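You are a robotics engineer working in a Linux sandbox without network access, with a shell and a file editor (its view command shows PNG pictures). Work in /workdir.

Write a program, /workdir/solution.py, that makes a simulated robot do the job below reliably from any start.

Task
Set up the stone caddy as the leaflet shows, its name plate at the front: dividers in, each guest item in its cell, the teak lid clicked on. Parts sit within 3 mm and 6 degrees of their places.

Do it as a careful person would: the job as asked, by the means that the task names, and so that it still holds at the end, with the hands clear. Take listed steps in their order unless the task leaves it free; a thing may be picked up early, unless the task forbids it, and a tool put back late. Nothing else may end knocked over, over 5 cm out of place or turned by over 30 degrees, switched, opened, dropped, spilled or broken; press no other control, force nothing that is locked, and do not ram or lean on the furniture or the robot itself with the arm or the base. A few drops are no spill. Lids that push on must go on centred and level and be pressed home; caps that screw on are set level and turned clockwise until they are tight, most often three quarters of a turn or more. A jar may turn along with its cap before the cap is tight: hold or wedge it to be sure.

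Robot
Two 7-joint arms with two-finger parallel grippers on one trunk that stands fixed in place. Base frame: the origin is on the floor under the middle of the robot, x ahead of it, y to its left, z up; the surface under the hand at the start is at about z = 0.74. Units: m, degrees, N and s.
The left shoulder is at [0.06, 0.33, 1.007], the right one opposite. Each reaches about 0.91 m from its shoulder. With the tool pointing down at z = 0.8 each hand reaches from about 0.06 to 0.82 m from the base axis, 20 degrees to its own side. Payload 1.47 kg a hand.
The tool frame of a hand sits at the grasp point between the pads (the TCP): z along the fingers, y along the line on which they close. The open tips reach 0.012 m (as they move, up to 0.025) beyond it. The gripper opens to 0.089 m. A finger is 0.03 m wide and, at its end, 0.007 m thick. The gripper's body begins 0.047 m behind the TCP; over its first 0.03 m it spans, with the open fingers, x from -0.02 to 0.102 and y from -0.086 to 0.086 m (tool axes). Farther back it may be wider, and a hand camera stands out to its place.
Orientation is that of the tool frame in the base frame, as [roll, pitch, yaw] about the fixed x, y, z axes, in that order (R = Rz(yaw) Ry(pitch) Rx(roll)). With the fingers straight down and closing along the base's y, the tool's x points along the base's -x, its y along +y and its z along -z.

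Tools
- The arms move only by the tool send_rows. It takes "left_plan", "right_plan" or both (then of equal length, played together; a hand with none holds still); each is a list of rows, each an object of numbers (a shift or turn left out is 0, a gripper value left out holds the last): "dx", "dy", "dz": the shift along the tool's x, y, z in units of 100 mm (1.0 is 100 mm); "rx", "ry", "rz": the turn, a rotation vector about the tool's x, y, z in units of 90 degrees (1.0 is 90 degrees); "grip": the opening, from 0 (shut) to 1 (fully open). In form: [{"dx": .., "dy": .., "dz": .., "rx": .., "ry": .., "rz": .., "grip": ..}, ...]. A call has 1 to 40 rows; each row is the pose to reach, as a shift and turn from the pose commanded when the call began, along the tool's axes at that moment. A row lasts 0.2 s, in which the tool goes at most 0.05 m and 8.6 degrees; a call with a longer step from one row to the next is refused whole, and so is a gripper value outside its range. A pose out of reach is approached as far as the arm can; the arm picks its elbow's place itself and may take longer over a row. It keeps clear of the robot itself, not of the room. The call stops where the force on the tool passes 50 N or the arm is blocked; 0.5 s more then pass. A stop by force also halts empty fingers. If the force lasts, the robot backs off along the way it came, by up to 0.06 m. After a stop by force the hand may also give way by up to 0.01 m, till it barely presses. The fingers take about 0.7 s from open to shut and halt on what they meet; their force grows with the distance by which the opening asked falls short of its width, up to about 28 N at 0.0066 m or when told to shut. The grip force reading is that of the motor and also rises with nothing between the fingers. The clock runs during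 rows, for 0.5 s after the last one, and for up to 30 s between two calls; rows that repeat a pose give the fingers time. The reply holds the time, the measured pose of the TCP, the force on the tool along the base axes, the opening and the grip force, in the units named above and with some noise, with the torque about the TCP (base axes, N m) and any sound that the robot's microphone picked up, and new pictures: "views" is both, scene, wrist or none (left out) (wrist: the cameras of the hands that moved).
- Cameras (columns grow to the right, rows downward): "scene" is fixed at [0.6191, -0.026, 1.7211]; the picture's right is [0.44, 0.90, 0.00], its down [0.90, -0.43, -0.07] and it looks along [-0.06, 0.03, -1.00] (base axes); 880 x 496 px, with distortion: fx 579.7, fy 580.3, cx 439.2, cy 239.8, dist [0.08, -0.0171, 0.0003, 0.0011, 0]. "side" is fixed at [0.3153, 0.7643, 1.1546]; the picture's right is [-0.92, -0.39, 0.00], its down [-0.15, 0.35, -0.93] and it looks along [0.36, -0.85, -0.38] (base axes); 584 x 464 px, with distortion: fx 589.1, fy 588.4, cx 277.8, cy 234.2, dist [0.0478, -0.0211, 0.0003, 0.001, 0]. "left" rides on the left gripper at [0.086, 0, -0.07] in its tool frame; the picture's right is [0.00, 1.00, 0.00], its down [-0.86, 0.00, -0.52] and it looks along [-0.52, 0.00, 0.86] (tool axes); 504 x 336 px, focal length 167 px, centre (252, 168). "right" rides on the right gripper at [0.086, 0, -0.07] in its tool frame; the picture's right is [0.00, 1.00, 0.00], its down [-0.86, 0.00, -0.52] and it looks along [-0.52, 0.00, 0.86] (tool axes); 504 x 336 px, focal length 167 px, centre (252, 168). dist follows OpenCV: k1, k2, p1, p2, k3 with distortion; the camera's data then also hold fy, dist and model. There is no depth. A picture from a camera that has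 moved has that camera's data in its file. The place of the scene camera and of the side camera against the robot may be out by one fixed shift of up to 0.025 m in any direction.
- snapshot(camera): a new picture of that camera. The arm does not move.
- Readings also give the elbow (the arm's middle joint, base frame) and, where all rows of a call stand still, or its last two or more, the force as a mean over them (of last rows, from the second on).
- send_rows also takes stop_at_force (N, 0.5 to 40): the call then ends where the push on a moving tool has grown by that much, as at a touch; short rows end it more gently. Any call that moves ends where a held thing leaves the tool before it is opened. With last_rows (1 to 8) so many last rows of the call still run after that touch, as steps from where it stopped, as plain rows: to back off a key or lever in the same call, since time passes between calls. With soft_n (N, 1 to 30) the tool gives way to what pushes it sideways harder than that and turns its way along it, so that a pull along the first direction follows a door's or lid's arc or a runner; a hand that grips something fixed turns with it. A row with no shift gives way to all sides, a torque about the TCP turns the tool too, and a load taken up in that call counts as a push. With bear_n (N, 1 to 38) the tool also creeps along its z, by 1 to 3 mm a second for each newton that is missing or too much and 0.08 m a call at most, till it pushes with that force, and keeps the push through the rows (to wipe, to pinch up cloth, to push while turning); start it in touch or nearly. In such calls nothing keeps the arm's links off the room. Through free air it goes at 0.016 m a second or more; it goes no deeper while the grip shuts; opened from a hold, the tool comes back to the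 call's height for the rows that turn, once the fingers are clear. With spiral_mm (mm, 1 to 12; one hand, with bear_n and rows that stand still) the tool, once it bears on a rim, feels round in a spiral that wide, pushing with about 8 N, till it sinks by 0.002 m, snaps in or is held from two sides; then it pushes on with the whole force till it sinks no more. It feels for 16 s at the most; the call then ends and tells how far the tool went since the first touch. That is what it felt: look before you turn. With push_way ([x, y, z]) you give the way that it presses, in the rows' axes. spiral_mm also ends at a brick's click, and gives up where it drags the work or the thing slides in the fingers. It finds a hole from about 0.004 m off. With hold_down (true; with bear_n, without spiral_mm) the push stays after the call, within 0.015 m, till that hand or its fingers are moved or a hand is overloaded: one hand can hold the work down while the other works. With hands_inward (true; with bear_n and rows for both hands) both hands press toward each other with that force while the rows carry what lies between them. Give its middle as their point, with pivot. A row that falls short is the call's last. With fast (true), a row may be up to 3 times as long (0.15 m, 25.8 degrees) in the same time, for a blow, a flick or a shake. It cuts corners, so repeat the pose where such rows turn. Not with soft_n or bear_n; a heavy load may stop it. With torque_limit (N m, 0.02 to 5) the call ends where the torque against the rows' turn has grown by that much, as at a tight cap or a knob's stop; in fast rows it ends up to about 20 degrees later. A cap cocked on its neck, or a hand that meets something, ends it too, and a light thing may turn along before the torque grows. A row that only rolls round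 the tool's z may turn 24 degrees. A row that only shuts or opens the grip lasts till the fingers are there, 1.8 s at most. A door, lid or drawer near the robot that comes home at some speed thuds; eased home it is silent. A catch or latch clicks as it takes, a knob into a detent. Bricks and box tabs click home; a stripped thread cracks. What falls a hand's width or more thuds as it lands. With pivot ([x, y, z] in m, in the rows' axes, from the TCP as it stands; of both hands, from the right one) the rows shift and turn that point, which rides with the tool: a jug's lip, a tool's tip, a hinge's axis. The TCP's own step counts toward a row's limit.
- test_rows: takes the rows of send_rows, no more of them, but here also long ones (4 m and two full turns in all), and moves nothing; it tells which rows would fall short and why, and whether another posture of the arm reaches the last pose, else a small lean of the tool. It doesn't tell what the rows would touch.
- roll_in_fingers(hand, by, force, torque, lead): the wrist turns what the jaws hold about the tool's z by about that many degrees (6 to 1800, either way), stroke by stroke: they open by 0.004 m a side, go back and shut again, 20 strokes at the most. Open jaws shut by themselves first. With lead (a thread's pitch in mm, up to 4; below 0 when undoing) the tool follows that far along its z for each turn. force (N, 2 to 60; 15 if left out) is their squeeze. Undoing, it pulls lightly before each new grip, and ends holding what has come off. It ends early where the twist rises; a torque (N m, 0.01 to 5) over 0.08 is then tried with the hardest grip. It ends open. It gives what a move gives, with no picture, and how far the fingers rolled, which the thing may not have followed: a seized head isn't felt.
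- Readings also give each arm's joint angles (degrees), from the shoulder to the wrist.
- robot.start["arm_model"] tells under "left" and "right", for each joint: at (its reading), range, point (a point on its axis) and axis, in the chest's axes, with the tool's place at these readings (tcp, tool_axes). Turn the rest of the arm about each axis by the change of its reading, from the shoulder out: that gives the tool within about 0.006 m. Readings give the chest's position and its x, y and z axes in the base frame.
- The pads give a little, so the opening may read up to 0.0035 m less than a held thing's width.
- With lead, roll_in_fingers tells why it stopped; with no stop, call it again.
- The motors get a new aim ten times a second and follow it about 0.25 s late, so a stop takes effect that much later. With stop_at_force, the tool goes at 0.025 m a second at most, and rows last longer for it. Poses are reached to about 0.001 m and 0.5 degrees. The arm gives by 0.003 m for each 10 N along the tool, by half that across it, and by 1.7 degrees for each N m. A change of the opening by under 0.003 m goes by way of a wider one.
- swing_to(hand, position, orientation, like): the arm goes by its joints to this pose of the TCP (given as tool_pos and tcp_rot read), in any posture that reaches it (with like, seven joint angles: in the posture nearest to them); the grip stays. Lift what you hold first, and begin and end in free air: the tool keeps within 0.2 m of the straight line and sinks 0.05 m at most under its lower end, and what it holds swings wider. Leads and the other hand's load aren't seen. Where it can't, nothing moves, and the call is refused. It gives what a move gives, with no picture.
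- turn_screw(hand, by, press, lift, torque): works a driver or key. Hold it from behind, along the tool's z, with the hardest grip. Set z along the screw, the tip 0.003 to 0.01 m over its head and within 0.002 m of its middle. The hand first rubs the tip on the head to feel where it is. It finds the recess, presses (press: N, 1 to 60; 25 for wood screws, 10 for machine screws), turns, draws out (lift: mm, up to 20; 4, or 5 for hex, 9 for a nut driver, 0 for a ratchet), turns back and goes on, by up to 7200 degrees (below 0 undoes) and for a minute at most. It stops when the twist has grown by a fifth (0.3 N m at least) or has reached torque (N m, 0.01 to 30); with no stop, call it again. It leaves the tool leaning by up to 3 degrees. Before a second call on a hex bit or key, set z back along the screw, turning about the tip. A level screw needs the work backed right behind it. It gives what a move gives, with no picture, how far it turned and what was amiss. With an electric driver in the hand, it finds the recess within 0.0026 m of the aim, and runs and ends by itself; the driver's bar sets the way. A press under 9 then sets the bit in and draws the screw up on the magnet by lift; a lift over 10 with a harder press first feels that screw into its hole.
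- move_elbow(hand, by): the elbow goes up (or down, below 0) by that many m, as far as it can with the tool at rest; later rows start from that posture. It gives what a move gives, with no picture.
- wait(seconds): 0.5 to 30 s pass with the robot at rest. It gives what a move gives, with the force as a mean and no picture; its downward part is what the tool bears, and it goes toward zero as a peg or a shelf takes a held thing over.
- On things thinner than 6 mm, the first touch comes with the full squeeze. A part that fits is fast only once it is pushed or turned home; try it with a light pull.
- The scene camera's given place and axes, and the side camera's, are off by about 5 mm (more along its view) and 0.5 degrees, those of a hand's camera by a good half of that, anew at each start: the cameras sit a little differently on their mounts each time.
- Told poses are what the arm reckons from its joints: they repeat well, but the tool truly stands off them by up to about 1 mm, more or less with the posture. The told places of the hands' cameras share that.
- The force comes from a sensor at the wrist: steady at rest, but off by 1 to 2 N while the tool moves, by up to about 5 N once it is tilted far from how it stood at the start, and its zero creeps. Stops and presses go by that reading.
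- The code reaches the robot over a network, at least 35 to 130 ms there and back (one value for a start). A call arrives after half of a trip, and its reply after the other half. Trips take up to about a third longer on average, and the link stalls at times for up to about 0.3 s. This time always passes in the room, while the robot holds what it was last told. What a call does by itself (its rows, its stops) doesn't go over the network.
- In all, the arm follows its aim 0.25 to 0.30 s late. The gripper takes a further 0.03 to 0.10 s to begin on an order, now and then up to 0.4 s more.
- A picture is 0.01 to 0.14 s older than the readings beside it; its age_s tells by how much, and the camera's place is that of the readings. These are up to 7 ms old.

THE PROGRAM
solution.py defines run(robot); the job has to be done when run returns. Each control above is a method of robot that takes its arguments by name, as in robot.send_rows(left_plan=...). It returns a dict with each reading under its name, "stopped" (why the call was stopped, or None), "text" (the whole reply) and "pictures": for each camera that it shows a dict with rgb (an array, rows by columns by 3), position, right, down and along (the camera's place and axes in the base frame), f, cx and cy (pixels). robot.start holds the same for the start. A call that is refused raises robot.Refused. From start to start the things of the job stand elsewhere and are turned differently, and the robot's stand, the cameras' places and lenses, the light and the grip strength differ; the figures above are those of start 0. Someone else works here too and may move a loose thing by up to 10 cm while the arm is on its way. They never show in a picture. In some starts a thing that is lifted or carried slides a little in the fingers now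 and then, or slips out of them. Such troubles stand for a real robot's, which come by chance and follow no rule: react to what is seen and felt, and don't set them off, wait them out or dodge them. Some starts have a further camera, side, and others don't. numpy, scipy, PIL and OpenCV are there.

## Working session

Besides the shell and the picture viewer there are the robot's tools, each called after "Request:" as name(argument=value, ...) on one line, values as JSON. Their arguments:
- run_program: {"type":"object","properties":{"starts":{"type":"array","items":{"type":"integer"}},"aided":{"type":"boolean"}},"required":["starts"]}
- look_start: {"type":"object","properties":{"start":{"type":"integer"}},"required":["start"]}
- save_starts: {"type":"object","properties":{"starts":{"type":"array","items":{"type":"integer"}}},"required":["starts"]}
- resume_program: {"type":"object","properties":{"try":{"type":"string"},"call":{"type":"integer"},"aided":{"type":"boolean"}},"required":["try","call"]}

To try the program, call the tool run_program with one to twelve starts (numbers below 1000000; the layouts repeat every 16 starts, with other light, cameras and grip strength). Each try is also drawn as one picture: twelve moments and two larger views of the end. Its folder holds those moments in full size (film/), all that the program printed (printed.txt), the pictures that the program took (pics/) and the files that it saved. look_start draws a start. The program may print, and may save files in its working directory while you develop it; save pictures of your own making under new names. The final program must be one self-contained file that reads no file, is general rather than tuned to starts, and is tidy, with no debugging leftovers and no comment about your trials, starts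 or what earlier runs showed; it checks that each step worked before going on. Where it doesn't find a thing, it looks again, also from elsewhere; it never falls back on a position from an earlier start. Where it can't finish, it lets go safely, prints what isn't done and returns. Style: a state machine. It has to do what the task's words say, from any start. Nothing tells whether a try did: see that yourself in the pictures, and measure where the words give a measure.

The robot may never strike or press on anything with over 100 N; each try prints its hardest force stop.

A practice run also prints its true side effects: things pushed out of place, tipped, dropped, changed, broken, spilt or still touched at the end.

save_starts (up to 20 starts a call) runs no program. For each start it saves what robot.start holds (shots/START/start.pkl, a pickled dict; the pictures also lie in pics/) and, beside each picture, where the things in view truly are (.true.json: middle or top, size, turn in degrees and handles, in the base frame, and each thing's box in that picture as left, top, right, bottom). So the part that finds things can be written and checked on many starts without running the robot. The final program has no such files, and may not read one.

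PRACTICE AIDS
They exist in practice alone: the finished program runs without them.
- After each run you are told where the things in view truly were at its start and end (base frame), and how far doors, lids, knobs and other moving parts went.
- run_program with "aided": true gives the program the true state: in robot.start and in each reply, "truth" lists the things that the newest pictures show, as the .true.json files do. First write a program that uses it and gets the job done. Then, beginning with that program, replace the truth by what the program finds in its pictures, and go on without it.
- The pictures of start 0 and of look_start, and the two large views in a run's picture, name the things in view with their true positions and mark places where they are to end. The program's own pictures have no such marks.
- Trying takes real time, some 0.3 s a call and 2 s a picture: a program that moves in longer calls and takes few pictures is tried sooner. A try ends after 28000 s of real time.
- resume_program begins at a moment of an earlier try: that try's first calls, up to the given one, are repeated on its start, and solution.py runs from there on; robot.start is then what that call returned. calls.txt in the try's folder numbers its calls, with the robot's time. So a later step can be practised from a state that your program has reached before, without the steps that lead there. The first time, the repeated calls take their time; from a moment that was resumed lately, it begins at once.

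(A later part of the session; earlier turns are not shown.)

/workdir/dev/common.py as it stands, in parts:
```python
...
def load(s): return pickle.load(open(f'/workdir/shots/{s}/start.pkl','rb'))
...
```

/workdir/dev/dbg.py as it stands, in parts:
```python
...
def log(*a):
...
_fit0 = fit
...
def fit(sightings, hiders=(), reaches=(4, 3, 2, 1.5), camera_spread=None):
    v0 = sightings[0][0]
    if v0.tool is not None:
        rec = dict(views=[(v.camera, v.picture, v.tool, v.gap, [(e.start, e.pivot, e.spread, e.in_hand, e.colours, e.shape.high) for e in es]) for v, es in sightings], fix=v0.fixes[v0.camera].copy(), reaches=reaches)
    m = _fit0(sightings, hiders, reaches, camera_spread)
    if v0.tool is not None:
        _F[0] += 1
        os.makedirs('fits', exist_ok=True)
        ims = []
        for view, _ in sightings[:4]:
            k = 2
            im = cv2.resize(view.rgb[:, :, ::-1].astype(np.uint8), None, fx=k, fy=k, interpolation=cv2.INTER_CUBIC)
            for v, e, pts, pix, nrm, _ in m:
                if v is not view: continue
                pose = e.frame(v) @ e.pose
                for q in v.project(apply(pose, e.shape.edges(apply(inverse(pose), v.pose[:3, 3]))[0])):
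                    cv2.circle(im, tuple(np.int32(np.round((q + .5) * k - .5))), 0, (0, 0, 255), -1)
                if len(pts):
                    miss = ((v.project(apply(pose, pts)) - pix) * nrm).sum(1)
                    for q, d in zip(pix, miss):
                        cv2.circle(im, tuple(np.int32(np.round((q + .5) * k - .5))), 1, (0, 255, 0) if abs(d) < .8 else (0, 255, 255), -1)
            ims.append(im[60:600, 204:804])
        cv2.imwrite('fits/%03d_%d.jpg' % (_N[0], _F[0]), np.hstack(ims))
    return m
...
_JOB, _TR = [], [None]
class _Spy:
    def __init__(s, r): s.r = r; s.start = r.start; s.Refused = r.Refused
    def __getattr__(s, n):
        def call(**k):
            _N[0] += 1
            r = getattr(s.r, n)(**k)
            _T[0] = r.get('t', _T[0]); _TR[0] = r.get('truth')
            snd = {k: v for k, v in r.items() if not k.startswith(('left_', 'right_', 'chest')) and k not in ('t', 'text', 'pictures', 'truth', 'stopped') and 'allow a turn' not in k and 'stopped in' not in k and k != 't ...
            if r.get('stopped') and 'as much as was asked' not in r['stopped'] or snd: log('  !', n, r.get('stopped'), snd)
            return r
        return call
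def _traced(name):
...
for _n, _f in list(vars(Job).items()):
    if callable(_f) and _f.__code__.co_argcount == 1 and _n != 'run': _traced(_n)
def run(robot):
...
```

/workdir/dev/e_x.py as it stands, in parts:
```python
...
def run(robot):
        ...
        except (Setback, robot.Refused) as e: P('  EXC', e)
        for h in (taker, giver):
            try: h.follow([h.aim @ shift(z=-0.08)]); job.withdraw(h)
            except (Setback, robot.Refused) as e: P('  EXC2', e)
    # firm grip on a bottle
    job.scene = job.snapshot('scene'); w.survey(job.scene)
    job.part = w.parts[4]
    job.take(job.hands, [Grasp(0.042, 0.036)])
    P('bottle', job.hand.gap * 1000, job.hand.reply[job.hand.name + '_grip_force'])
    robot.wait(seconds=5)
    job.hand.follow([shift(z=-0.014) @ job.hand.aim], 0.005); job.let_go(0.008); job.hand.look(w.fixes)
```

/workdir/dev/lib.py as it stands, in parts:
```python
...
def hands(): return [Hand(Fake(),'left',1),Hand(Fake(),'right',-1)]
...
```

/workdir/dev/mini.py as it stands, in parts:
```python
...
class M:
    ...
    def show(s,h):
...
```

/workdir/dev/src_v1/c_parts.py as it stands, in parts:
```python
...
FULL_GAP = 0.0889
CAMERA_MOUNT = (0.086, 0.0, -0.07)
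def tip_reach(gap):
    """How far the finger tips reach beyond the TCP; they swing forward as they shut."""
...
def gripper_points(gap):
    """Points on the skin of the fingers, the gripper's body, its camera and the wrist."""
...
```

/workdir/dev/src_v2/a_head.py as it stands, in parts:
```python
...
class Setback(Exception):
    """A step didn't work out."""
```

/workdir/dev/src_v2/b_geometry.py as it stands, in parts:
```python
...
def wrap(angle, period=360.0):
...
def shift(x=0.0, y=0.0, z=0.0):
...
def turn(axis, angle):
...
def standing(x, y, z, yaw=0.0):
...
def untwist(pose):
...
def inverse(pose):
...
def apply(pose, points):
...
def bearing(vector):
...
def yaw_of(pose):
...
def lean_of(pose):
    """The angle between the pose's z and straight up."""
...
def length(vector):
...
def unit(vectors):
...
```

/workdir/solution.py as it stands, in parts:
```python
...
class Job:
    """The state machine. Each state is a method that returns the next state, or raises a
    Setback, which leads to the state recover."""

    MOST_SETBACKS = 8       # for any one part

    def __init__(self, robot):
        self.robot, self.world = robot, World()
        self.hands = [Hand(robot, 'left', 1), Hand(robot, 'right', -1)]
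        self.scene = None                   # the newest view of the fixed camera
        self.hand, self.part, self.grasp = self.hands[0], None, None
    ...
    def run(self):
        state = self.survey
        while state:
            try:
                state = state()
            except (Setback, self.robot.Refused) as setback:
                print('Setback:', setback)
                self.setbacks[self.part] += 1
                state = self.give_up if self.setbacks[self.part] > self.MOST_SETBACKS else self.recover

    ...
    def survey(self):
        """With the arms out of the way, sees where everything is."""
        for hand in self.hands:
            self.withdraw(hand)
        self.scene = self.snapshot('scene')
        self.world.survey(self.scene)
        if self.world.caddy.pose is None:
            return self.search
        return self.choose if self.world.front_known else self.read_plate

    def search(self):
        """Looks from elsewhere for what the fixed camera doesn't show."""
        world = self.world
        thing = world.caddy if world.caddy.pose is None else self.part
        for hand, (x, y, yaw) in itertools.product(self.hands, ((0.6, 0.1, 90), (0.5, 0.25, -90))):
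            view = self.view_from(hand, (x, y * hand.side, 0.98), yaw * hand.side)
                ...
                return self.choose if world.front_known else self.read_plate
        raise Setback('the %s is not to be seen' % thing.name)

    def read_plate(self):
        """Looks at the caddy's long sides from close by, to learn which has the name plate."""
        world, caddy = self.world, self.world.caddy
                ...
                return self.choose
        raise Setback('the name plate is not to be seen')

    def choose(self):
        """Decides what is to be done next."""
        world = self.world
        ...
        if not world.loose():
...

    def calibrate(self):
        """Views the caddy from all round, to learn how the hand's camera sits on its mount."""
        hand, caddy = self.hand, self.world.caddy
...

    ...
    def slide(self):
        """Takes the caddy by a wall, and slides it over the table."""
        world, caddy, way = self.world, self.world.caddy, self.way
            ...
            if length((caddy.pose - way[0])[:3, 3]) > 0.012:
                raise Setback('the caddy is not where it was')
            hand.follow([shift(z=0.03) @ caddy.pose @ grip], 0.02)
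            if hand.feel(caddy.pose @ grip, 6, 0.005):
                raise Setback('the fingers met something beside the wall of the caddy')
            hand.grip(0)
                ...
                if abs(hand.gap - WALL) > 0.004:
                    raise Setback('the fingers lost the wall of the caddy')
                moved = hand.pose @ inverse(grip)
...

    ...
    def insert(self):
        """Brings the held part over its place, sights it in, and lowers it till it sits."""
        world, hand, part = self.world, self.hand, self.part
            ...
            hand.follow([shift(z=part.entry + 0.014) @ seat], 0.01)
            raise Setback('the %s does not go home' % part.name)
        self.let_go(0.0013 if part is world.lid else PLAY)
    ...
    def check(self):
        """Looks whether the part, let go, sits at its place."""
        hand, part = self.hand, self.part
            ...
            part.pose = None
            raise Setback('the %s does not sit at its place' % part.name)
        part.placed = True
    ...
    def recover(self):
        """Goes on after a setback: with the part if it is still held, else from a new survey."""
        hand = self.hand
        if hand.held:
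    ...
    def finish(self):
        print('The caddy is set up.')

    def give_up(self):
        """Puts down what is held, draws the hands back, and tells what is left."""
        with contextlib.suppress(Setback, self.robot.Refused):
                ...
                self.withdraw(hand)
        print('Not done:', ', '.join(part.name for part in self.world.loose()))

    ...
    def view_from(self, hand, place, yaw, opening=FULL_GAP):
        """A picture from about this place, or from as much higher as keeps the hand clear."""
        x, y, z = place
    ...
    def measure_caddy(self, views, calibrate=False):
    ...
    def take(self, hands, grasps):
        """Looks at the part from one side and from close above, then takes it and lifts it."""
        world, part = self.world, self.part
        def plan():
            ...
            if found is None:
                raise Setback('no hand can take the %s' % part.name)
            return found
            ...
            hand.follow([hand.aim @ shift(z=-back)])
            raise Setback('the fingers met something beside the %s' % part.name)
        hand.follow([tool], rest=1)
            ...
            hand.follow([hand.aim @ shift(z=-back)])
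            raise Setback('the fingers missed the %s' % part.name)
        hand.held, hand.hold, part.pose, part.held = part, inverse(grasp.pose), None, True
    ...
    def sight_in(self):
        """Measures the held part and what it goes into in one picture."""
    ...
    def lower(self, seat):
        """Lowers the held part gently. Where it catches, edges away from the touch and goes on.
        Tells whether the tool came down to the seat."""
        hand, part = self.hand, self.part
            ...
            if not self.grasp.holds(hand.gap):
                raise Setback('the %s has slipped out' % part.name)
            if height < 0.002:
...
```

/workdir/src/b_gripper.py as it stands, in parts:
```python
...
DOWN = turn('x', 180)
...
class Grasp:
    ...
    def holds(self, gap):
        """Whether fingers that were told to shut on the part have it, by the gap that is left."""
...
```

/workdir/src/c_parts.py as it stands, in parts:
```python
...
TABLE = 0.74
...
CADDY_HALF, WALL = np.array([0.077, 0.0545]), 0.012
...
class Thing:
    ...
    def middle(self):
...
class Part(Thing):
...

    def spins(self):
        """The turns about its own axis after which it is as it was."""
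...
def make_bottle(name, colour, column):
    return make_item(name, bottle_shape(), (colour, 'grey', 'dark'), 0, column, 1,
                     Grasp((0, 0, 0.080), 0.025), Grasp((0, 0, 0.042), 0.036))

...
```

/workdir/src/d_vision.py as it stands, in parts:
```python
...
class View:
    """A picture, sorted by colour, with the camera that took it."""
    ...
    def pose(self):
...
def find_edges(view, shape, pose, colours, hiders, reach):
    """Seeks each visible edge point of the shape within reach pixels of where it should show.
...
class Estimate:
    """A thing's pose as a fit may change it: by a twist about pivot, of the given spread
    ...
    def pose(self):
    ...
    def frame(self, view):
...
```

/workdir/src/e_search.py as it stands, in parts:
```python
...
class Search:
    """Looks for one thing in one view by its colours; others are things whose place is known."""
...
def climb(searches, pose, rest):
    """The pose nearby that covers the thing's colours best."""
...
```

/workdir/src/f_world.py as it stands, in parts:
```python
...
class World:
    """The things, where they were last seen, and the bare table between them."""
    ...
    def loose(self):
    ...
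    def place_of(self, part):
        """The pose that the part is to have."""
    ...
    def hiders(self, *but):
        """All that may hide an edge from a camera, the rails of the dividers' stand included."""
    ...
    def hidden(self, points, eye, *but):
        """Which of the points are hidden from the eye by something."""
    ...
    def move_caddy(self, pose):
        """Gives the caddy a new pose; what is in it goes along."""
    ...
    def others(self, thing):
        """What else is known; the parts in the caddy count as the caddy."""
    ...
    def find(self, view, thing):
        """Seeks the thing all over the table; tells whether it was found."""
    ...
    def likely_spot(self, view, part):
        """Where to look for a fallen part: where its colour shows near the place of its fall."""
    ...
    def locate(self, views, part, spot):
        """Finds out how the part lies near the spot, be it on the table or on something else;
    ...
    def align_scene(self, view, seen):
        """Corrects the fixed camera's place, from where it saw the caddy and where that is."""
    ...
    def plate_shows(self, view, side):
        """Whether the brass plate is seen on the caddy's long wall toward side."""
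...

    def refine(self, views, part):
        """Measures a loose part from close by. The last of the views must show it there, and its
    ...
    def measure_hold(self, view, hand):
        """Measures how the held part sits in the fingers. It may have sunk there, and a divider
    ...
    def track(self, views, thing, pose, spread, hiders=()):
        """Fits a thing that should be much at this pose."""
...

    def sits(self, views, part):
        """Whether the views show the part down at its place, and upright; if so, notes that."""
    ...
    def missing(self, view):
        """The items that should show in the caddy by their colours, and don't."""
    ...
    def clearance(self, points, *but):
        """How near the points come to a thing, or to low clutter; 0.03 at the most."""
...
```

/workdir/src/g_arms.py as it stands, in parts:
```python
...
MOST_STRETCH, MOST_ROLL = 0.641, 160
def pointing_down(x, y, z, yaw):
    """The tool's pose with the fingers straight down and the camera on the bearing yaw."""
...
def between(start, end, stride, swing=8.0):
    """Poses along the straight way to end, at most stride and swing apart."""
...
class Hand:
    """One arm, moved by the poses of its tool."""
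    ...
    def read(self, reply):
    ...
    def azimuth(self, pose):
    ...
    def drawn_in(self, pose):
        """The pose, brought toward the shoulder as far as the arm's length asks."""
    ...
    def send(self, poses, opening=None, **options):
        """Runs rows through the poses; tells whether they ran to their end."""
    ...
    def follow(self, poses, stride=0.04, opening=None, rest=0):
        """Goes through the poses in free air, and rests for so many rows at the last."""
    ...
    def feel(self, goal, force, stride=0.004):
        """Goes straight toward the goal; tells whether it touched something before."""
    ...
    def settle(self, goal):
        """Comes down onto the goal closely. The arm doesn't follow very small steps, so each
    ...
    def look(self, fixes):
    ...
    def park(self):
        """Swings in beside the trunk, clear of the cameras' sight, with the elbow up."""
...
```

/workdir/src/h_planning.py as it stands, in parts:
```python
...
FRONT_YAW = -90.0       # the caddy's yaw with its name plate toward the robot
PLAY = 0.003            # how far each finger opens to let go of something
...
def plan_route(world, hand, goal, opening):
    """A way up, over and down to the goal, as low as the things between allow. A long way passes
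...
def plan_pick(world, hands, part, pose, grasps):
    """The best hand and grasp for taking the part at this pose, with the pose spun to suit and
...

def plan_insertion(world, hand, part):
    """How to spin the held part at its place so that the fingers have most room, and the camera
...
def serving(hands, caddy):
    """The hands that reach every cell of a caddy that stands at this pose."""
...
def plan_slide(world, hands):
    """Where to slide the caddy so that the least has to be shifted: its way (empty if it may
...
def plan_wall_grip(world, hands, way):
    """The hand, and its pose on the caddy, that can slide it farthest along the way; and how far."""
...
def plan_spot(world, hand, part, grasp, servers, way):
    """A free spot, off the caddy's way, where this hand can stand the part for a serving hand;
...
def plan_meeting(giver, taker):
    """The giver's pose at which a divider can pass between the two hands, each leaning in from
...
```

```bash
cd /workdir; cat > src/i_job.py <<'E'


# ---------------------------------------------------------------------------------------------
# The job
# ---------------------------------------------------------------------------------------------

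class Job:
    """The state machine. Each state is a method that returns the next state, or raises a
    Setback, which leads to the state recover."""

    MOST_ATTEMPTS = 30      # picks and setbacks, for any one part

    def __init__(self, robot):
        self.robot, self.world = robot, World()
        self.hands = [Hand(robot, 'left', 1), Hand(robot, 'right', -1)]
        self.scene = None                   # the newest view of the fixed camera
        self.hand, self.part, self.grasp = self.hands[0], None, None
        self.errand = None                  # the state for which the held part was taken
        self.way = []                       # the poses through which the caddy is to slide
        self.caddy_set = None               # where the caddy was found fit to be filled
        self.attempts = collections.Counter()

    def run(self):
        state = self.survey
        while state:
            try:
                state = state()
            except (Setback, self.robot.Refused) as setback:
                print('Setback:', setback)
                self.attempts[self.part] += 1
                state = self.recover
            if state and self.attempts[self.part] > self.MOST_ATTEMPTS:
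                state = self.give_up

    # The states that see and decide

    def survey(self):
        """With the arms out of the way, sees where everything is."""
        for hand in self.hands:
            self.withdraw(hand)
        self.scene = self.snapshot('scene')
        self.world.survey(self.scene)
        if self.world.caddy.pose is None:
            return self.search
        return self.choose if self.world.front_known else self.read_plate

    def search(self):
        """Looks from elsewhere for what the fixed camera doesn't show."""
        world = self.world
        thing = world.caddy if world.caddy.pose is None else self.part
        for view in self.other_views():
            if world.find(view, thing):
                return self.choose if world.front_known else self.read_plate
        raise Setback('the %s is not to be seen' % thing.name)

    def read_plate(self):
        """Looks at the caddy's long sides from close by, to learn which has the name plate."""
        world, caddy = self.world, self.world.caddy
        hand, seen = self.nearest(caddy.middle), caddy.pose
        near_side = caddy.pose[:3, 1] * -np.sign(caddy.pose[0, 1])
        view = self.view_from(hand, caddy.middle + (0, 0, 0.13), bearing(near_side) + 45)
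        world.measure_caddy([view], not hand.calibrated)
        world.align_scene(self.scene, seen)
        for side, askew in ((near_side, 0), (-near_side, 0), (near_side, 40), (near_side, -40)):
            place = caddy.middle + apply(turn('z', askew), side * 0.07) + (0, 0, 0.11)
            if world.plate_shows(self.view_from(hand, place, bearing(side) + askew), side):
                caddy.pose = caddy.pose @ turn('z', 180 * (caddy.pose[:3, 1] @ side > 0))
                world.front_known = True
                return self.choose
        raise Setback('the name plate is not to be seen')

    def choose(self):
        """Decides what is to be done next."""
        world, caddy = self.world, self.world.caddy
        for self.part in world.loose():
            if self.part.fell_near is not None:
                return self.examine
        self.part = None
        if (self.caddy_set is None or length(caddy.middle - self.caddy_set) > 0.02
                or abs(wrap(yaw_of(caddy.pose) - FRONT_YAW)) > 4):
            self.way, blockers = plan_slide(world, self.hands)
            if blockers:
                self.part = blockers[0]
                return self.pick_to_shift
            if self.way:
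                return self.slide
            self.caddy_set = caddy.middle
        if not world.loose():
            return self.finish
        self.part = part = world.loose()[0]
        if part.pose is None:
            return self.search
        plan = plan_pick(world, serving(self.hands, caddy.pose), part, part.pose, [part.head])
        if plan is None or part.rest == 'astray':
            return self.pick_to_shift
        self.hand = plan[0]
        return self.pick_to_insert if self.hand.calibrated else self.calibrate

    def calibrate(self):
        """Views the caddy from all round, to learn how the hand's camera sits on its mount."""
        hand, caddy = self.hand, self.world.caddy
        yaws = sorted((yaw_of(caddy.pose) + 45 + 90 * i for i in range(4)),
                      key=lambda yaw: hand.roll(pointing_down(*caddy.middle, yaw)))
        views = [self.view_from(hand, caddy.middle + (0, 0, 0.085), yaw) for yaw in yaws]
        self.world.measure_caddy(views, True)
        hand.calibrated = True
        return self.choose

    def examine(self):
        """Looks from three sides at a part that has fallen, to learn how it lies."""
        world, part = self.world, self.part
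        spot = world.likely_spot(self.scene, part)
        self.hand = hand = self.nearest(spot)
        ahead = bearing(spot - hand.shoulder) + 20 * (self.attempts[part] % 3 - 1)
        views = [self.view_from(hand, spot + (0, 0, 0.09), ahead + yaw) for yaw in (-110, 0, 110)]
        part.pose = None
        if part is world.loose()[0] and not self.way and world.sits(views, part):
            return self.press if part is world.lid else self.tick_off
        if not world.locate(views, part, spot):
            self.attempts[part] += 1
            return self.search
        part.fell_near = None
        return self.choose

    # The states that handle things

    def slide(self):
        """Takes the caddy by a wall, and slides it over the table."""
        world, caddy, way = self.world, self.world.caddy, self.way
        self.attempts[None] += 1
        while len(way) > 1:
            hand, grip, count = plan_wall_grip(world, self.hands, way)
            self.travel(hand, hand.drawn_in(shift(z=0.07) @ caddy.pose @ grip), 0.036)
            world.measure_caddy([hand.look(world.fixes)], not hand.calibrated)
            if length((caddy.pose - way[0])[:3, 3]) > 0.012:
                raise Setback('the caddy is not where it was')
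            hand.follow([shift(z=0.03) @ caddy.pose @ grip], 0.02)
            if hand.feel(caddy.pose @ grip, 6, 0.005):
                raise Setback('the fingers met something beside the wall of the caddy')
            hand.grip(0)
            try:
                if abs(hand.gap - WALL) < 0.004:
                    hand.follow([pose @ grip for pose in way[1:count]], 0.015, rest=2)
                if abs(hand.gap - WALL) > 0.004:
                    raise Setback('the fingers lost the wall of the caddy')
                moved = hand.pose @ inverse(grip)
                world.move_caddy(standing(*moved[:2, 3], TABLE, yaw_of(moved)))
            finally:
                hand.grip(0.03)
                hand.follow([hand.drawn_in(shift(z=0.05) @ hand.aim)])
            way = way[count - 1:]
        self.way, self.caddy_set = [], caddy.middle
        return self.survey

    def pick_to_shift(self):
        """Takes a part that is in the caddy's way, out of a serving hand's reach, or fallen; or,
        if that is hemmed in, a neighbour."""
        self.attempts[self.part] += 1
        self.part = plan_first_to_move(self.world, self.hands, self.part)
        self.errand = self.set_down
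        self.take(self.hands, self.part.grasps)
        if self.part.is_divider and not self.grasp.stands:
            self.errand = self.hand_over
        return self.errand

    def hand_over(self):
        """Passes a divider that was picked up flat to the other hand, which can stand it."""
        world, giver, part = self.world, self.hand, self.part
        taker = self.hands[self.hands.index(giver) - 1]
        meeting, grasp = plan_meeting(giver, taker)
        self.travel(giver, meeting)
        tool = giver.pose @ giver.hold @ grasp.pose
        taker.follow(plan_route(world, taker, tool @ shift(z=-0.08), 0.035), opening=0.035)
        taker.follow([tool @ shift(z=-0.03)], 0.02)
        if not taker.feel(tool, 4):
            taker.grip(grasp.shut)
        log('taker', taker.gap * 1000, taker.load[0])
        if not grasp.holds(taker.gap):
            taker.grip(0.035)
            taker.follow([tool @ shift(z=-0.08)], 0.02)
            raise Setback('the %s hand missed the %s' % (taker.name, part.name))
        self.let_go(0.008, 0.08)
        self.now_holds(taker, grasp, inverse(grasp.pose))
        self.errand = self.set_down
        return self.errand

    def set_down(self):
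        """Puts the held part on a free spot of the table, upright if the grasp allows."""
        world, hand, part = self.world, self.hand, self.part
        servers = serving(self.hands, self.way[-1] if self.way else world.caddy.pose)
        spot = plan_spot(world, hand, part, self.grasp, servers, self.way)
        tool = spot @ inverse(hand.hold)
        self.travel(hand, shift(z=0.016) @ tool)
        hand.feel(shift(z=-0.006) @ tool, 3, 0.002)
        self.let_go(0.008)
        part.pose, part.rest = spot, 'upright' if self.grasp.stands else 'fallen'
        return self.survey

    def pick_to_insert(self):
        self.attempts[self.part] += 1
        self.errand = self.insert
        self.take([self.hand], [self.part.head])
        return self.errand

    def insert(self):
        """Brings the held part over its place, sights it in, and lowers it till it sits."""
        world, hand, part = self.world, self.hand, self.part
        spin = plan_insertion(world, hand, part)
        above = shift(z=part.entry + 0.014) @ world.place_of(part) @ spin @ inverse(hand.hold)
        while not part.is_divider and world.hidden([(above @ hand.hold)[:3, 3]],
                                                   apply(above, CAMERA_MOUNT))[0]:
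            above = shift(z=0.005) @ above
        self.travel(hand, hand.drawn_in(above))
        world.sight_in(hand.look(world.fixes), hand)
        seat = world.place_of(part) @ spin @ inverse(hand.hold)
        hand.settle(shift(z=part.entry + 0.008) @ seat)
        if not self.lower(seat):
            hand.follow([shift(z=part.entry + 0.014) @ seat], 0.01)
            raise Setback('the %s does not go home' % part.name)
        self.let_go(0.0013 if part is world.lid else PLAY)
        return self.check

    def check(self):
        """Looks whether the part, let go, sits at its place."""
        world, hand, part = self.world, self.hand, self.part
        hand.follow([hand.drawn_in(shift(z=0.02) @ hand.aim)])
        if not world.sits([hand.look(world.fixes)], part):
            part.lose(part.middle)
            raise Setback('the %s does not sit at its place' % part.name)
        return self.press if part is world.lid else self.tick_off

    def press(self):
        """Presses on the lid with the finger tips, harder and harder, till it snaps home."""
        hand, lid = self.hand, self.part
        top = pointing_down(*apply(lid.pose, (0, 0, lid.top + tip_reach(0))), yaw_of(hand.aim))
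        self.travel(hand, shift(z=0.012) @ top, 0)
        hand.feel(shift(z=-0.004) @ top, 2.5, 0.0015)
        touch = hand.aim
        for depth in np.arange(0.002, 0.02, 0.002):
            if self.snapped() or not hand.send([shift(z=-depth) @ touch] * 2):
                break
            log('press', depth * 1000, (hand.pose - top)[:3, 3] * 1000, hand.load[0])
        hand.follow([shift(z=0.02) @ top], 0.01)
        if not self.snapped():
            lid.lose(lid.middle)
            raise Setback('the lid does not click')
        return self.tick_off

    def tick_off(self):
        self.part.placed = True
        return self.survey

    def recover(self):
        """Goes on after a setback: with the part if it is still held, else from a new survey.
        A part that will not go in is put down now and then, to be taken afresh."""
        hand, part = self.hand, self.hand.held
        if part:
            hand.grip(self.grasp.shut)
            if self.grasp.holds(hand.gap):
                if self.errand == self.insert and self.attempts[part] % 4 == 0:
                    self.errand = self.set_down
                return self.errand
            hand.held = None
            part.lose(hand.pose[:3, 3])
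        return self.survey

    def finish(self):
        """With the hands away, makes sure that the items all show in their cells."""
        for self.part in self.world.missing(self.scene):
            self.part.lose(self.part.middle)
            raise Setback('the %s is not in its cell' % self.part.name)
        print('The caddy is set up.')

    def give_up(self):
        """Puts down what is held, draws the hands back, and tells what is left."""
        hand, self.part = self.hand, self.hand.held
        with contextlib.suppress(Setback, self.robot.Refused):
            if hand.held:
                self.set_down()
        with contextlib.suppress(Setback, self.robot.Refused):
            if hand.held:
                hand.feel(shift(z=TABLE - hand.aim[2, 3]) @ hand.aim, 3)
                self.let_go(0.008)
            for hand in self.hands:
                self.withdraw(hand)
        left = [part.name for part in self.world.loose()]
        print('Not done:', ', '.join(left or ['the name plate is not at the front']))

    # Moves and looks that the states are made of

    def nearest(self, place):
        return min(self.hands, key=lambda hand: length(place - hand.shoulder))

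    def snapped(self):
        return any('snap' in hand.sounds for hand in self.hands)

    def travel(self, hand, goal, opening=None):
        for other in self.hands:
            if other is not hand:
                self.withdraw(other)
        hand.follow(plan_route(self.world, hand, goal, opening), opening=opening, rest=1)

    def withdraw(self, hand):
        if not hand.parked:
            roll = hand.roll(hand.pose)
            if hand.pose[2, 3] < 0.95 or abs(roll) > 120:
                x, y, _ = hand.shoulder + unit((hand.pose[:3, 3] - hand.shoulder) * (1, 1, 0)) * 0.4
                goal = pointing_down(x, y, 1.0, hand.azimuth(hand.pose) + np.clip(roll, -110, 110))
                hand.follow(plan_route(self.world, hand, goal, None))
            hand.park()

    def snapshot(self, camera):
        picture = self.robot.snapshot(camera=camera)['pictures'][camera]
        return View(camera, picture, self.world.fixes)

    def view_from(self, hand, place, yaw):
        """A picture from about this place, or from as much higher as keeps the hand clear."""
        x, y, z = place
        roll = np.clip(hand.roll(pointing_down(x, y, z, yaw)), 5 - MOST_ROLL, MOST_ROLL - 5)
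        yaw, skin = bearing(np.array(place) - hand.shoulder) + roll, gripper_points(FULL_GAP)
        while self.world.clearance(apply(hand.drawn_in(pointing_down(x, y, z, yaw)), skin)) < 0.016:
            x, z = x - 0.004, z + 0.006
        self.travel(hand, hand.drawn_in(pointing_down(x, y, z, yaw)), FULL_GAP)
        return hand.look(self.world.fixes)

    def other_views(self):
        """Views of the table by each hand in turn, taken as they are asked for."""
        for hand, (x, y, yaw) in itertools.product(self.hands, ((0.6, 0.1, 90), (0.5, 0.25, -90))):
            yield self.view_from(hand, (x, y * hand.side, 0.98), yaw * hand.side)

    def take(self, hands, grasps):
        """Looks at the part from one side and from close above, then takes it and lifts it."""
        world, part = self.world, self.part

        def plan(candidates):
            found = plan_pick(world, candidates, part, part.pose, grasps)
            if found is None:
                raise Setback('no hand can take the %s' % part.name)
            return found

        hand, grasp, part.pose, play = plan(hands)
        tool, top = part.pose @ grasp.pose, apply(part.pose, part.shape.corners)[:, 2].max()
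        roll = hand.roll(tool)
        yaw = hand.azimuth(tool) + roll - np.copysign(60, roll)
        views = [self.view_from(hand, (*part.middle[:2], top + 0.055), yaw)]
        world.refine(views, part)
        hand, grasp, part.pose, play = plan([hand])
        tool, opening = part.pose @ grasp.pose, grasp.width + 2 * play
        back = (top + 0.008 - apply(tool, (0, 0, tip_reach(grasp.width)))[2]) / -tool[2, 2]
        self.travel(hand, hand.drawn_in(tool @ shift(z=-back - 0.02)), opening)
        hand.follow([hand.drawn_in(tool @ shift(z=-back))], 0.02, rest=1)
        world.refine(views + [hand.look(world.fixes)], part)
        tool = part.pose @ grasp.pose
        hand.follow([hand.drawn_in(tool @ shift(z=-back))])
        if hand.feel(tool, 5, 0.005):
            hand.follow([hand.aim @ shift(z=-back)])
            part.fell_near = part.middle
            raise Setback('the fingers met something beside the %s' % part.name)
        hand.follow([tool], rest=1)
        hold = inverse(grasp.pose)
        hold[[0, 2], 3] = (inverse(hand.pose) @ part.pose)[[0, 2], 3]
        hand.grip(grasp.shut)
        log('grip', part.name, hand.gap * 1000, hand.reply[hand.name + '_grip_force'], 'slant', grasp.slant, 'lean', lean_of(tool @ DOWN), 'play', play * 1000)
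        if not grasp.holds(hand.gap):
            hand.grip(opening)
            hand.follow([hand.aim @ shift(z=-back)])
            raise Setback('the fingers missed the %s' % part.name)
        self.now_holds(hand, grasp, hold)
        hand.follow([shift(z=0.015) @ hand.aim], 0.005)

    def now_holds(self, hand, grasp, hold):
        self.hand, self.grasp = hand, grasp
        hand.held, hand.hold = self.part, hold
        self.part.pose, self.part.held = None, True

    def lower(self, seat):
        """Lowers the held part gently. Where it catches, edges away from the touch and goes on.
        Tells whether the tool came down to the seat."""
        hand, part = self.hand, self.part
        free = hand.load
        for _ in range(8):
            hand.feel(shift(z=seat[2, 3] - 0.004 - hand.aim[2, 3]) @ hand.aim, 2.5, 0.0015)
            height = hand.pose[2, 3] - seat[2, 3]
            log('lower', part.name, 'at', untwist(inverse(seat) @ hand.pose)[:3] * 1000, np.degrees(untwist(inverse(seat) @ hand.pose)[3:]))
            if not self.grasp.holds(hand.gap):
                raise Setback('the %s has slipped out' % part.name)
            if height < 0.002:
                return True
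            hand.follow([shift(z=-0.0012) @ hand.aim], rest=2)
            force, torque = (hand.load - free) @ hand.pose[:3, :3]
            log('   push', untwist(inverse(seat) @ hand.pose)[:3] * 1000, force, torque)
            if force[2] > -0.7:
                continue
            if height < min(0.012, part.entry / 2):
                return True
            step = np.clip(0.0004 * force[:2], -0.0006, 0.0006)
            if not part.is_divider:     # a high touch is on a divider, a low one on the rim
                outward = self.world.caddy.pose[:3, :2] @ np.sign(part.home[:2, 3])
                step += (0.0007 if height > 0.036 else -0.0007) * outward @ hand.pose[:3, :2]
            elif abs(force[1]) < -0.7 * force[2]:       # the torque tells which end touches
                touch = -torque[1] / force[2] - hand.hold[0, 3]
                step[0] -= 0.0007 * np.sign(touch) * (abs(touch) > 0.025)
            hand.follow([shift(z=0.003) @ hand.aim @ shift(*step)], rest=2)
        return False

    def let_go(self, play, away=0.02):
        """Opens the fingers, and draws them back till they are so far away from the part."""
        hand, part = self.hand, self.hand.held
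        part.pose, part.held, hand.held = hand.pose @ hand.hold, False, None
        depth = tip_reach(self.grasp.width) - apply(hand.hold, part.shape.corners)[:, 2].min()
        hand.grip(self.grasp.width + 2 * play)
        hand.follow([hand.drawn_in(hand.aim @ shift(z=-depth - away))], 0.01)


def run(robot):
    Job(robot).run()
E
python3 - <<'E'
def sub(path, old, new):
    s = open(path).read(); assert s.count(old) == 1, (path, old, s.count(old))
    open(path, 'w').write(s.replace(old, new))
sub('src/c_parts.py', '''    def spins(self):''', '''    def lose(self, place):
        """Notes that it has got away near this place."""
        self.pose, self.fell_near = None, np.array(place)
        self.placed = self.held = False

    def spins(self):''')
sub('src/f_world.py', '''    def refine(self, views, part):''', '''    def measure_caddy(self, views, calibrate):
        """Measures the caddy from close by; with calibrate, also how the camera is mounted."""
        caddy = self.caddy
        start = climb([Search(views[0], caddy, self.others(caddy))], caddy.pose, caddy.rest)
        estimate = Estimate(caddy.shape, caddy.colours, start, (0.02, 0.02, 0, 0, 0, 3))
        fit([(view, [estimate]) for view in views], self.hiders(caddy), (8, 6, 4, 3, 2, 1.5, 1.5),
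            (0.004,) * 3 + (0.5,) * 3 if calibrate else None)
        log('caddy', calibrate, (estimate.pose - caddy.pose)[:2, 3] * 1000, estimate.matched, estimate.sought, estimate.change[6], self.fixes[views[0].camera][:3] * 1000, np.degrees(self.fixes[views[0].camera][3:]))
        if estimate.share < 0.4:
            if calibrate:
                self.fixes[views[0].camera][:] = 0
            raise Setback('the caddy is not where it was')
        self.move_caddy(estimate.pose)

    def refine(self, views, part):''')
sub('src/f_world.py', '''    def sits(self, views, part):''', '''    def sight_in(self, view, hand):
        """Measures the held part and what it goes into in one picture."""
        self.measure_hold(view, hand)
        held = [(hand.held.shape, hand.pose @ hand.hold)]
        caddy = self.track([view], self.caddy, self.caddy.pose, (5e-4, 5e-4, 0, 0, 0, 0.3), held)
        if caddy.share < 0.5:
            self.find(view, self.caddy)
            raise Setback('the caddy is not where it was')
        self.move_caddy(caddy.pose)
        if hand.held is self.lid:
            jar = self.track([view], self.jar, self.jar.pose, (5e-4, 5e-4, 0, 0, 0, 0), held)
            self.jar.pose = jar.pose

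    def sits(self, views, part):''')
sub('src/h_planning.py', '''def plan_insertion(''', '''def plan_first_to_move(world, hands, part):
    """The part, if a hand can take it; else the nearest neighbour that one can."""
    near = [other for other in world.loose() if other.pose is not None and not other.is_divider
            and length(other.middle - part.middle) < 0.15 and other is not part]
    for other in [part] + sorted(near, key=lambda other: length(other.middle - part.middle)):
        if plan_pick(world, hands, other, other.pose, other.grasps):
            return other
    raise Setback('no hand can take the %s' % part.name)


def plan_insertion(''')
# dev hooks
sub('dev/dbg.py', '''    if v0.tool is not None:
        rec = dict(views=[(v.camera, v.picture, v.tool, v.gap, [(e.start, e.pivot, e.spread, e.in_hand, e.colours, e.shape.high) for e in es]) for v, es in sightings], fix=v0.fixes[v0.camera].copy(), reaches=reaches)
    m = _fit0(sightings, hiders, reaches, camera_spread)
    if v0.tool is not None:
''', '''    _fit0(sightings, hiders, reaches, camera_spread)
    if v0.tool is not None and len(sightings) != 3:
        m = [(v, e, *find_edges(v, e.shape, e.frame(v) @ e.pose, e.colours, list(hiders), 1.5)[:4]) for v, es in sightings for e in es]
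''')
sub('dev/dbg.py', '''    return m
''', '')
sub('dev/dbg.py', '''            r = getattr(s.r, n)(**k)
''', '''            r = _inject(s.r, k) if n == 'send_rows' else getattr(s.r, n)(**k)
''')
sub('dev/dbg.py', '''class _Spy:''', '''def _inject(robot, k): return robot.send_rows(**k)
class _Spy:''')
sub('dev/dbg.py', "and _n != 'run': _traced(_n)", "and _n not in ('run', 'snapped', 'other_views', 'tick_off'): _traced(_n)")
E
cat > dev/drop.py <<'E'

# ---- injected drops ----
_RNG = np.random.default_rng(int.from_bytes(os.urandom(4), 'big'))
_PLAN = {}
_DROP = [None]
_travel0 = Job.travel
def _travel(self, hand, goal, opening=None):
    if hand.held and self.errand == self.insert and hand.held.name not in _PLAN:
        _PLAN[hand.held.name] = 1
        if _RNG.random() < 0.45:
            for other in self.hands:
                if other is not hand: self.withdraw(other)
            route = plan_route(self.world, hand, goal, opening)
            way = [step for a, b in zip([hand.aim] + route, route) for step in between(a, b, 0.04)]
            dist = np.r_[0, np.cumsum([length((b - a)[:3, 3]) + 0.003 for a, b in zip(way, way[1:])])]
            k = int(np.searchsorted(dist, _RNG.random() ** 0.7 * dist[-1]))
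            way += way[-1:] * 3
            first = max(k + 3 - 20, 0)
            if first: hand.send(way[:first])
            _DROP[0] = k - first, hand.gap
            hand.send(way[first:k + 3])
            log('INJECTED drop', hand.held.name, 'row', k, 'of', len(way) - 3, 'from goal', (way[k] - goal)[:3, 3] * 1000)
            self.robot.wait(seconds=1.0)
            raise Setback('injected drop of the ' + hand.held.name)
    _travel0(self, hand, goal, opening)
Job.travel = _travel
def _inject(robot, k):
    if _DROP[0]:
        (row, gap), _DROP[0] = _DROP[0], None
        for r in (k.get('left_plan') or k.get('right_plan'))[row:]: r['grip'] = (gap + 0.012) / FULL_GAP
    return robot.send_rows(**k)
Job.MOST_ATTEMPTS = 9
_give0 = Job.give_up
def _give(self):
    part = self.part
    if part is None or self.hand.held or part.placed: return _give0(self)
    print('SKIPPED', part.name); log('SKIPPED', part.name)
    part.pose, part.placed, part.fell_near = self.world.place_of(part), True, None
    self.part = None; self.world.missing = lambda view: []
    return self.survey
Job.give_up = _give
E
dev/build.sh dev/dbg.py dev/drop.py; cat dev/t11.py
```

```text
import sys; sys.path.insert(0,'/workdir/dev')
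from lib import *
import lib,time
lib.log=lambda *a:None
H=hands()
for s in (0,1,5,8,9,15):
    r=pickle.load(open(f'/workdir/runs/007_start{s}/scene.pkl','rb')); T=truth(s); t0=time.time()
    w,v=surveyed(r['pictures']['scene'],T); out=[]
    for th in [w.caddy]+w.parts:
        if th.pose is None: out.append(th.name+' NONE'); continue
        t=min([t for t in T if t['name']==NM[th.name]],key=lambda t:length(th.middle-t['centre']))
        out.append('%s %s %.2f %.0f'%(th.name[:3],th.rest[0],Search(v,th,w.others(th)).merit(th.pose),length(th.middle-t['centre'])*1000))
    print(s,'%.1fs'%(time.time()-t0),' | '.join(out)); t0=time.time()
    way,bl=plan_slide(w,H); print('   ',len(way),way and np.round(way[-1][:2,3],2),[b.name for b in bl])
    for b in bl: b.pose=None
    if way: h,g,c=plan_wall_grip(w,H,way); w.caddy.pose=way[-1]
    for p in w.parts:
        if p.pose is not None:
            pl=plan_pick(w,serving(H,w.caddy.pose),p,[p.head])
            if pl is None:
                pl=plan_pick(w,H,p,[p.head]+[p.waist.slanted(t) for t in (0,15,-15,30,-30,45,-45)]) if p.waist else None
                print('   relay',p.name,pl and (pl[0].name,pl[1].slant,pl[3]))
        p.pose=None
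        for h in serving(H,w.caddy.pose): plan_insertion(w,h,p)
        p.pose=w.place_of(p); p.placed=True; p.rest='upright'
    print('   %.1fs'%(time.time()-t0))
```

```bash
cd /workdir; ls; ls src dev runs | head -100; wc -l src/*
```

```text
dev
pics
runs
shots
solution.py
src
start0
dev:
build.sh
cal1.py
cal2.py
cal3.py
col.py
common.py
dbg.py
drop.py
e1.py
e2.py
e3.py
e4.py
e5.py
e6.py
e7.py
e8.py
e_lid1.py
e_x.py
lib.py
m2.py
mini.py
montage.py
out
src_v1
src_v2
t1.py
t10.py
t11.py
t2.py
t3.py
t4.py
t5.py
t6.py
t7.py
t8.py
t9.py

runs:
002_start4
003_start0
004_start0
005_start0
006_start0
007_start0
007_start1
007_start15
007_start5
007_start8
007_start9
008_start0
009_start0
010_start0
011_start0
012_start0
013_start0
014_start0
015_start0
016_start0
017_start0
018_start0
019_start0
020_start0
021_start1
021_start2
021_start3
021_start4
021_start5
021_start6
021_start7
021_start8
022_start7
023_start7

src:
a_head.py
b_geometry.py
b_gripper.py
c_parts.py
d_vision.py
e_search.py
f_world.py
g_arms.py
h_planning.py
i_job.py
   23 src/a_head.py
  204 src/b_geometry.py
   62 src/b_gripper.py
  183 src/c_parts.py
  235 src/d_vision.py
  174 src/e_search.py
  274 src/f_world.py
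  128 src/g_arms.py
  235 src/h_planning.py
  416 src/i_job.py
 1934 total
```

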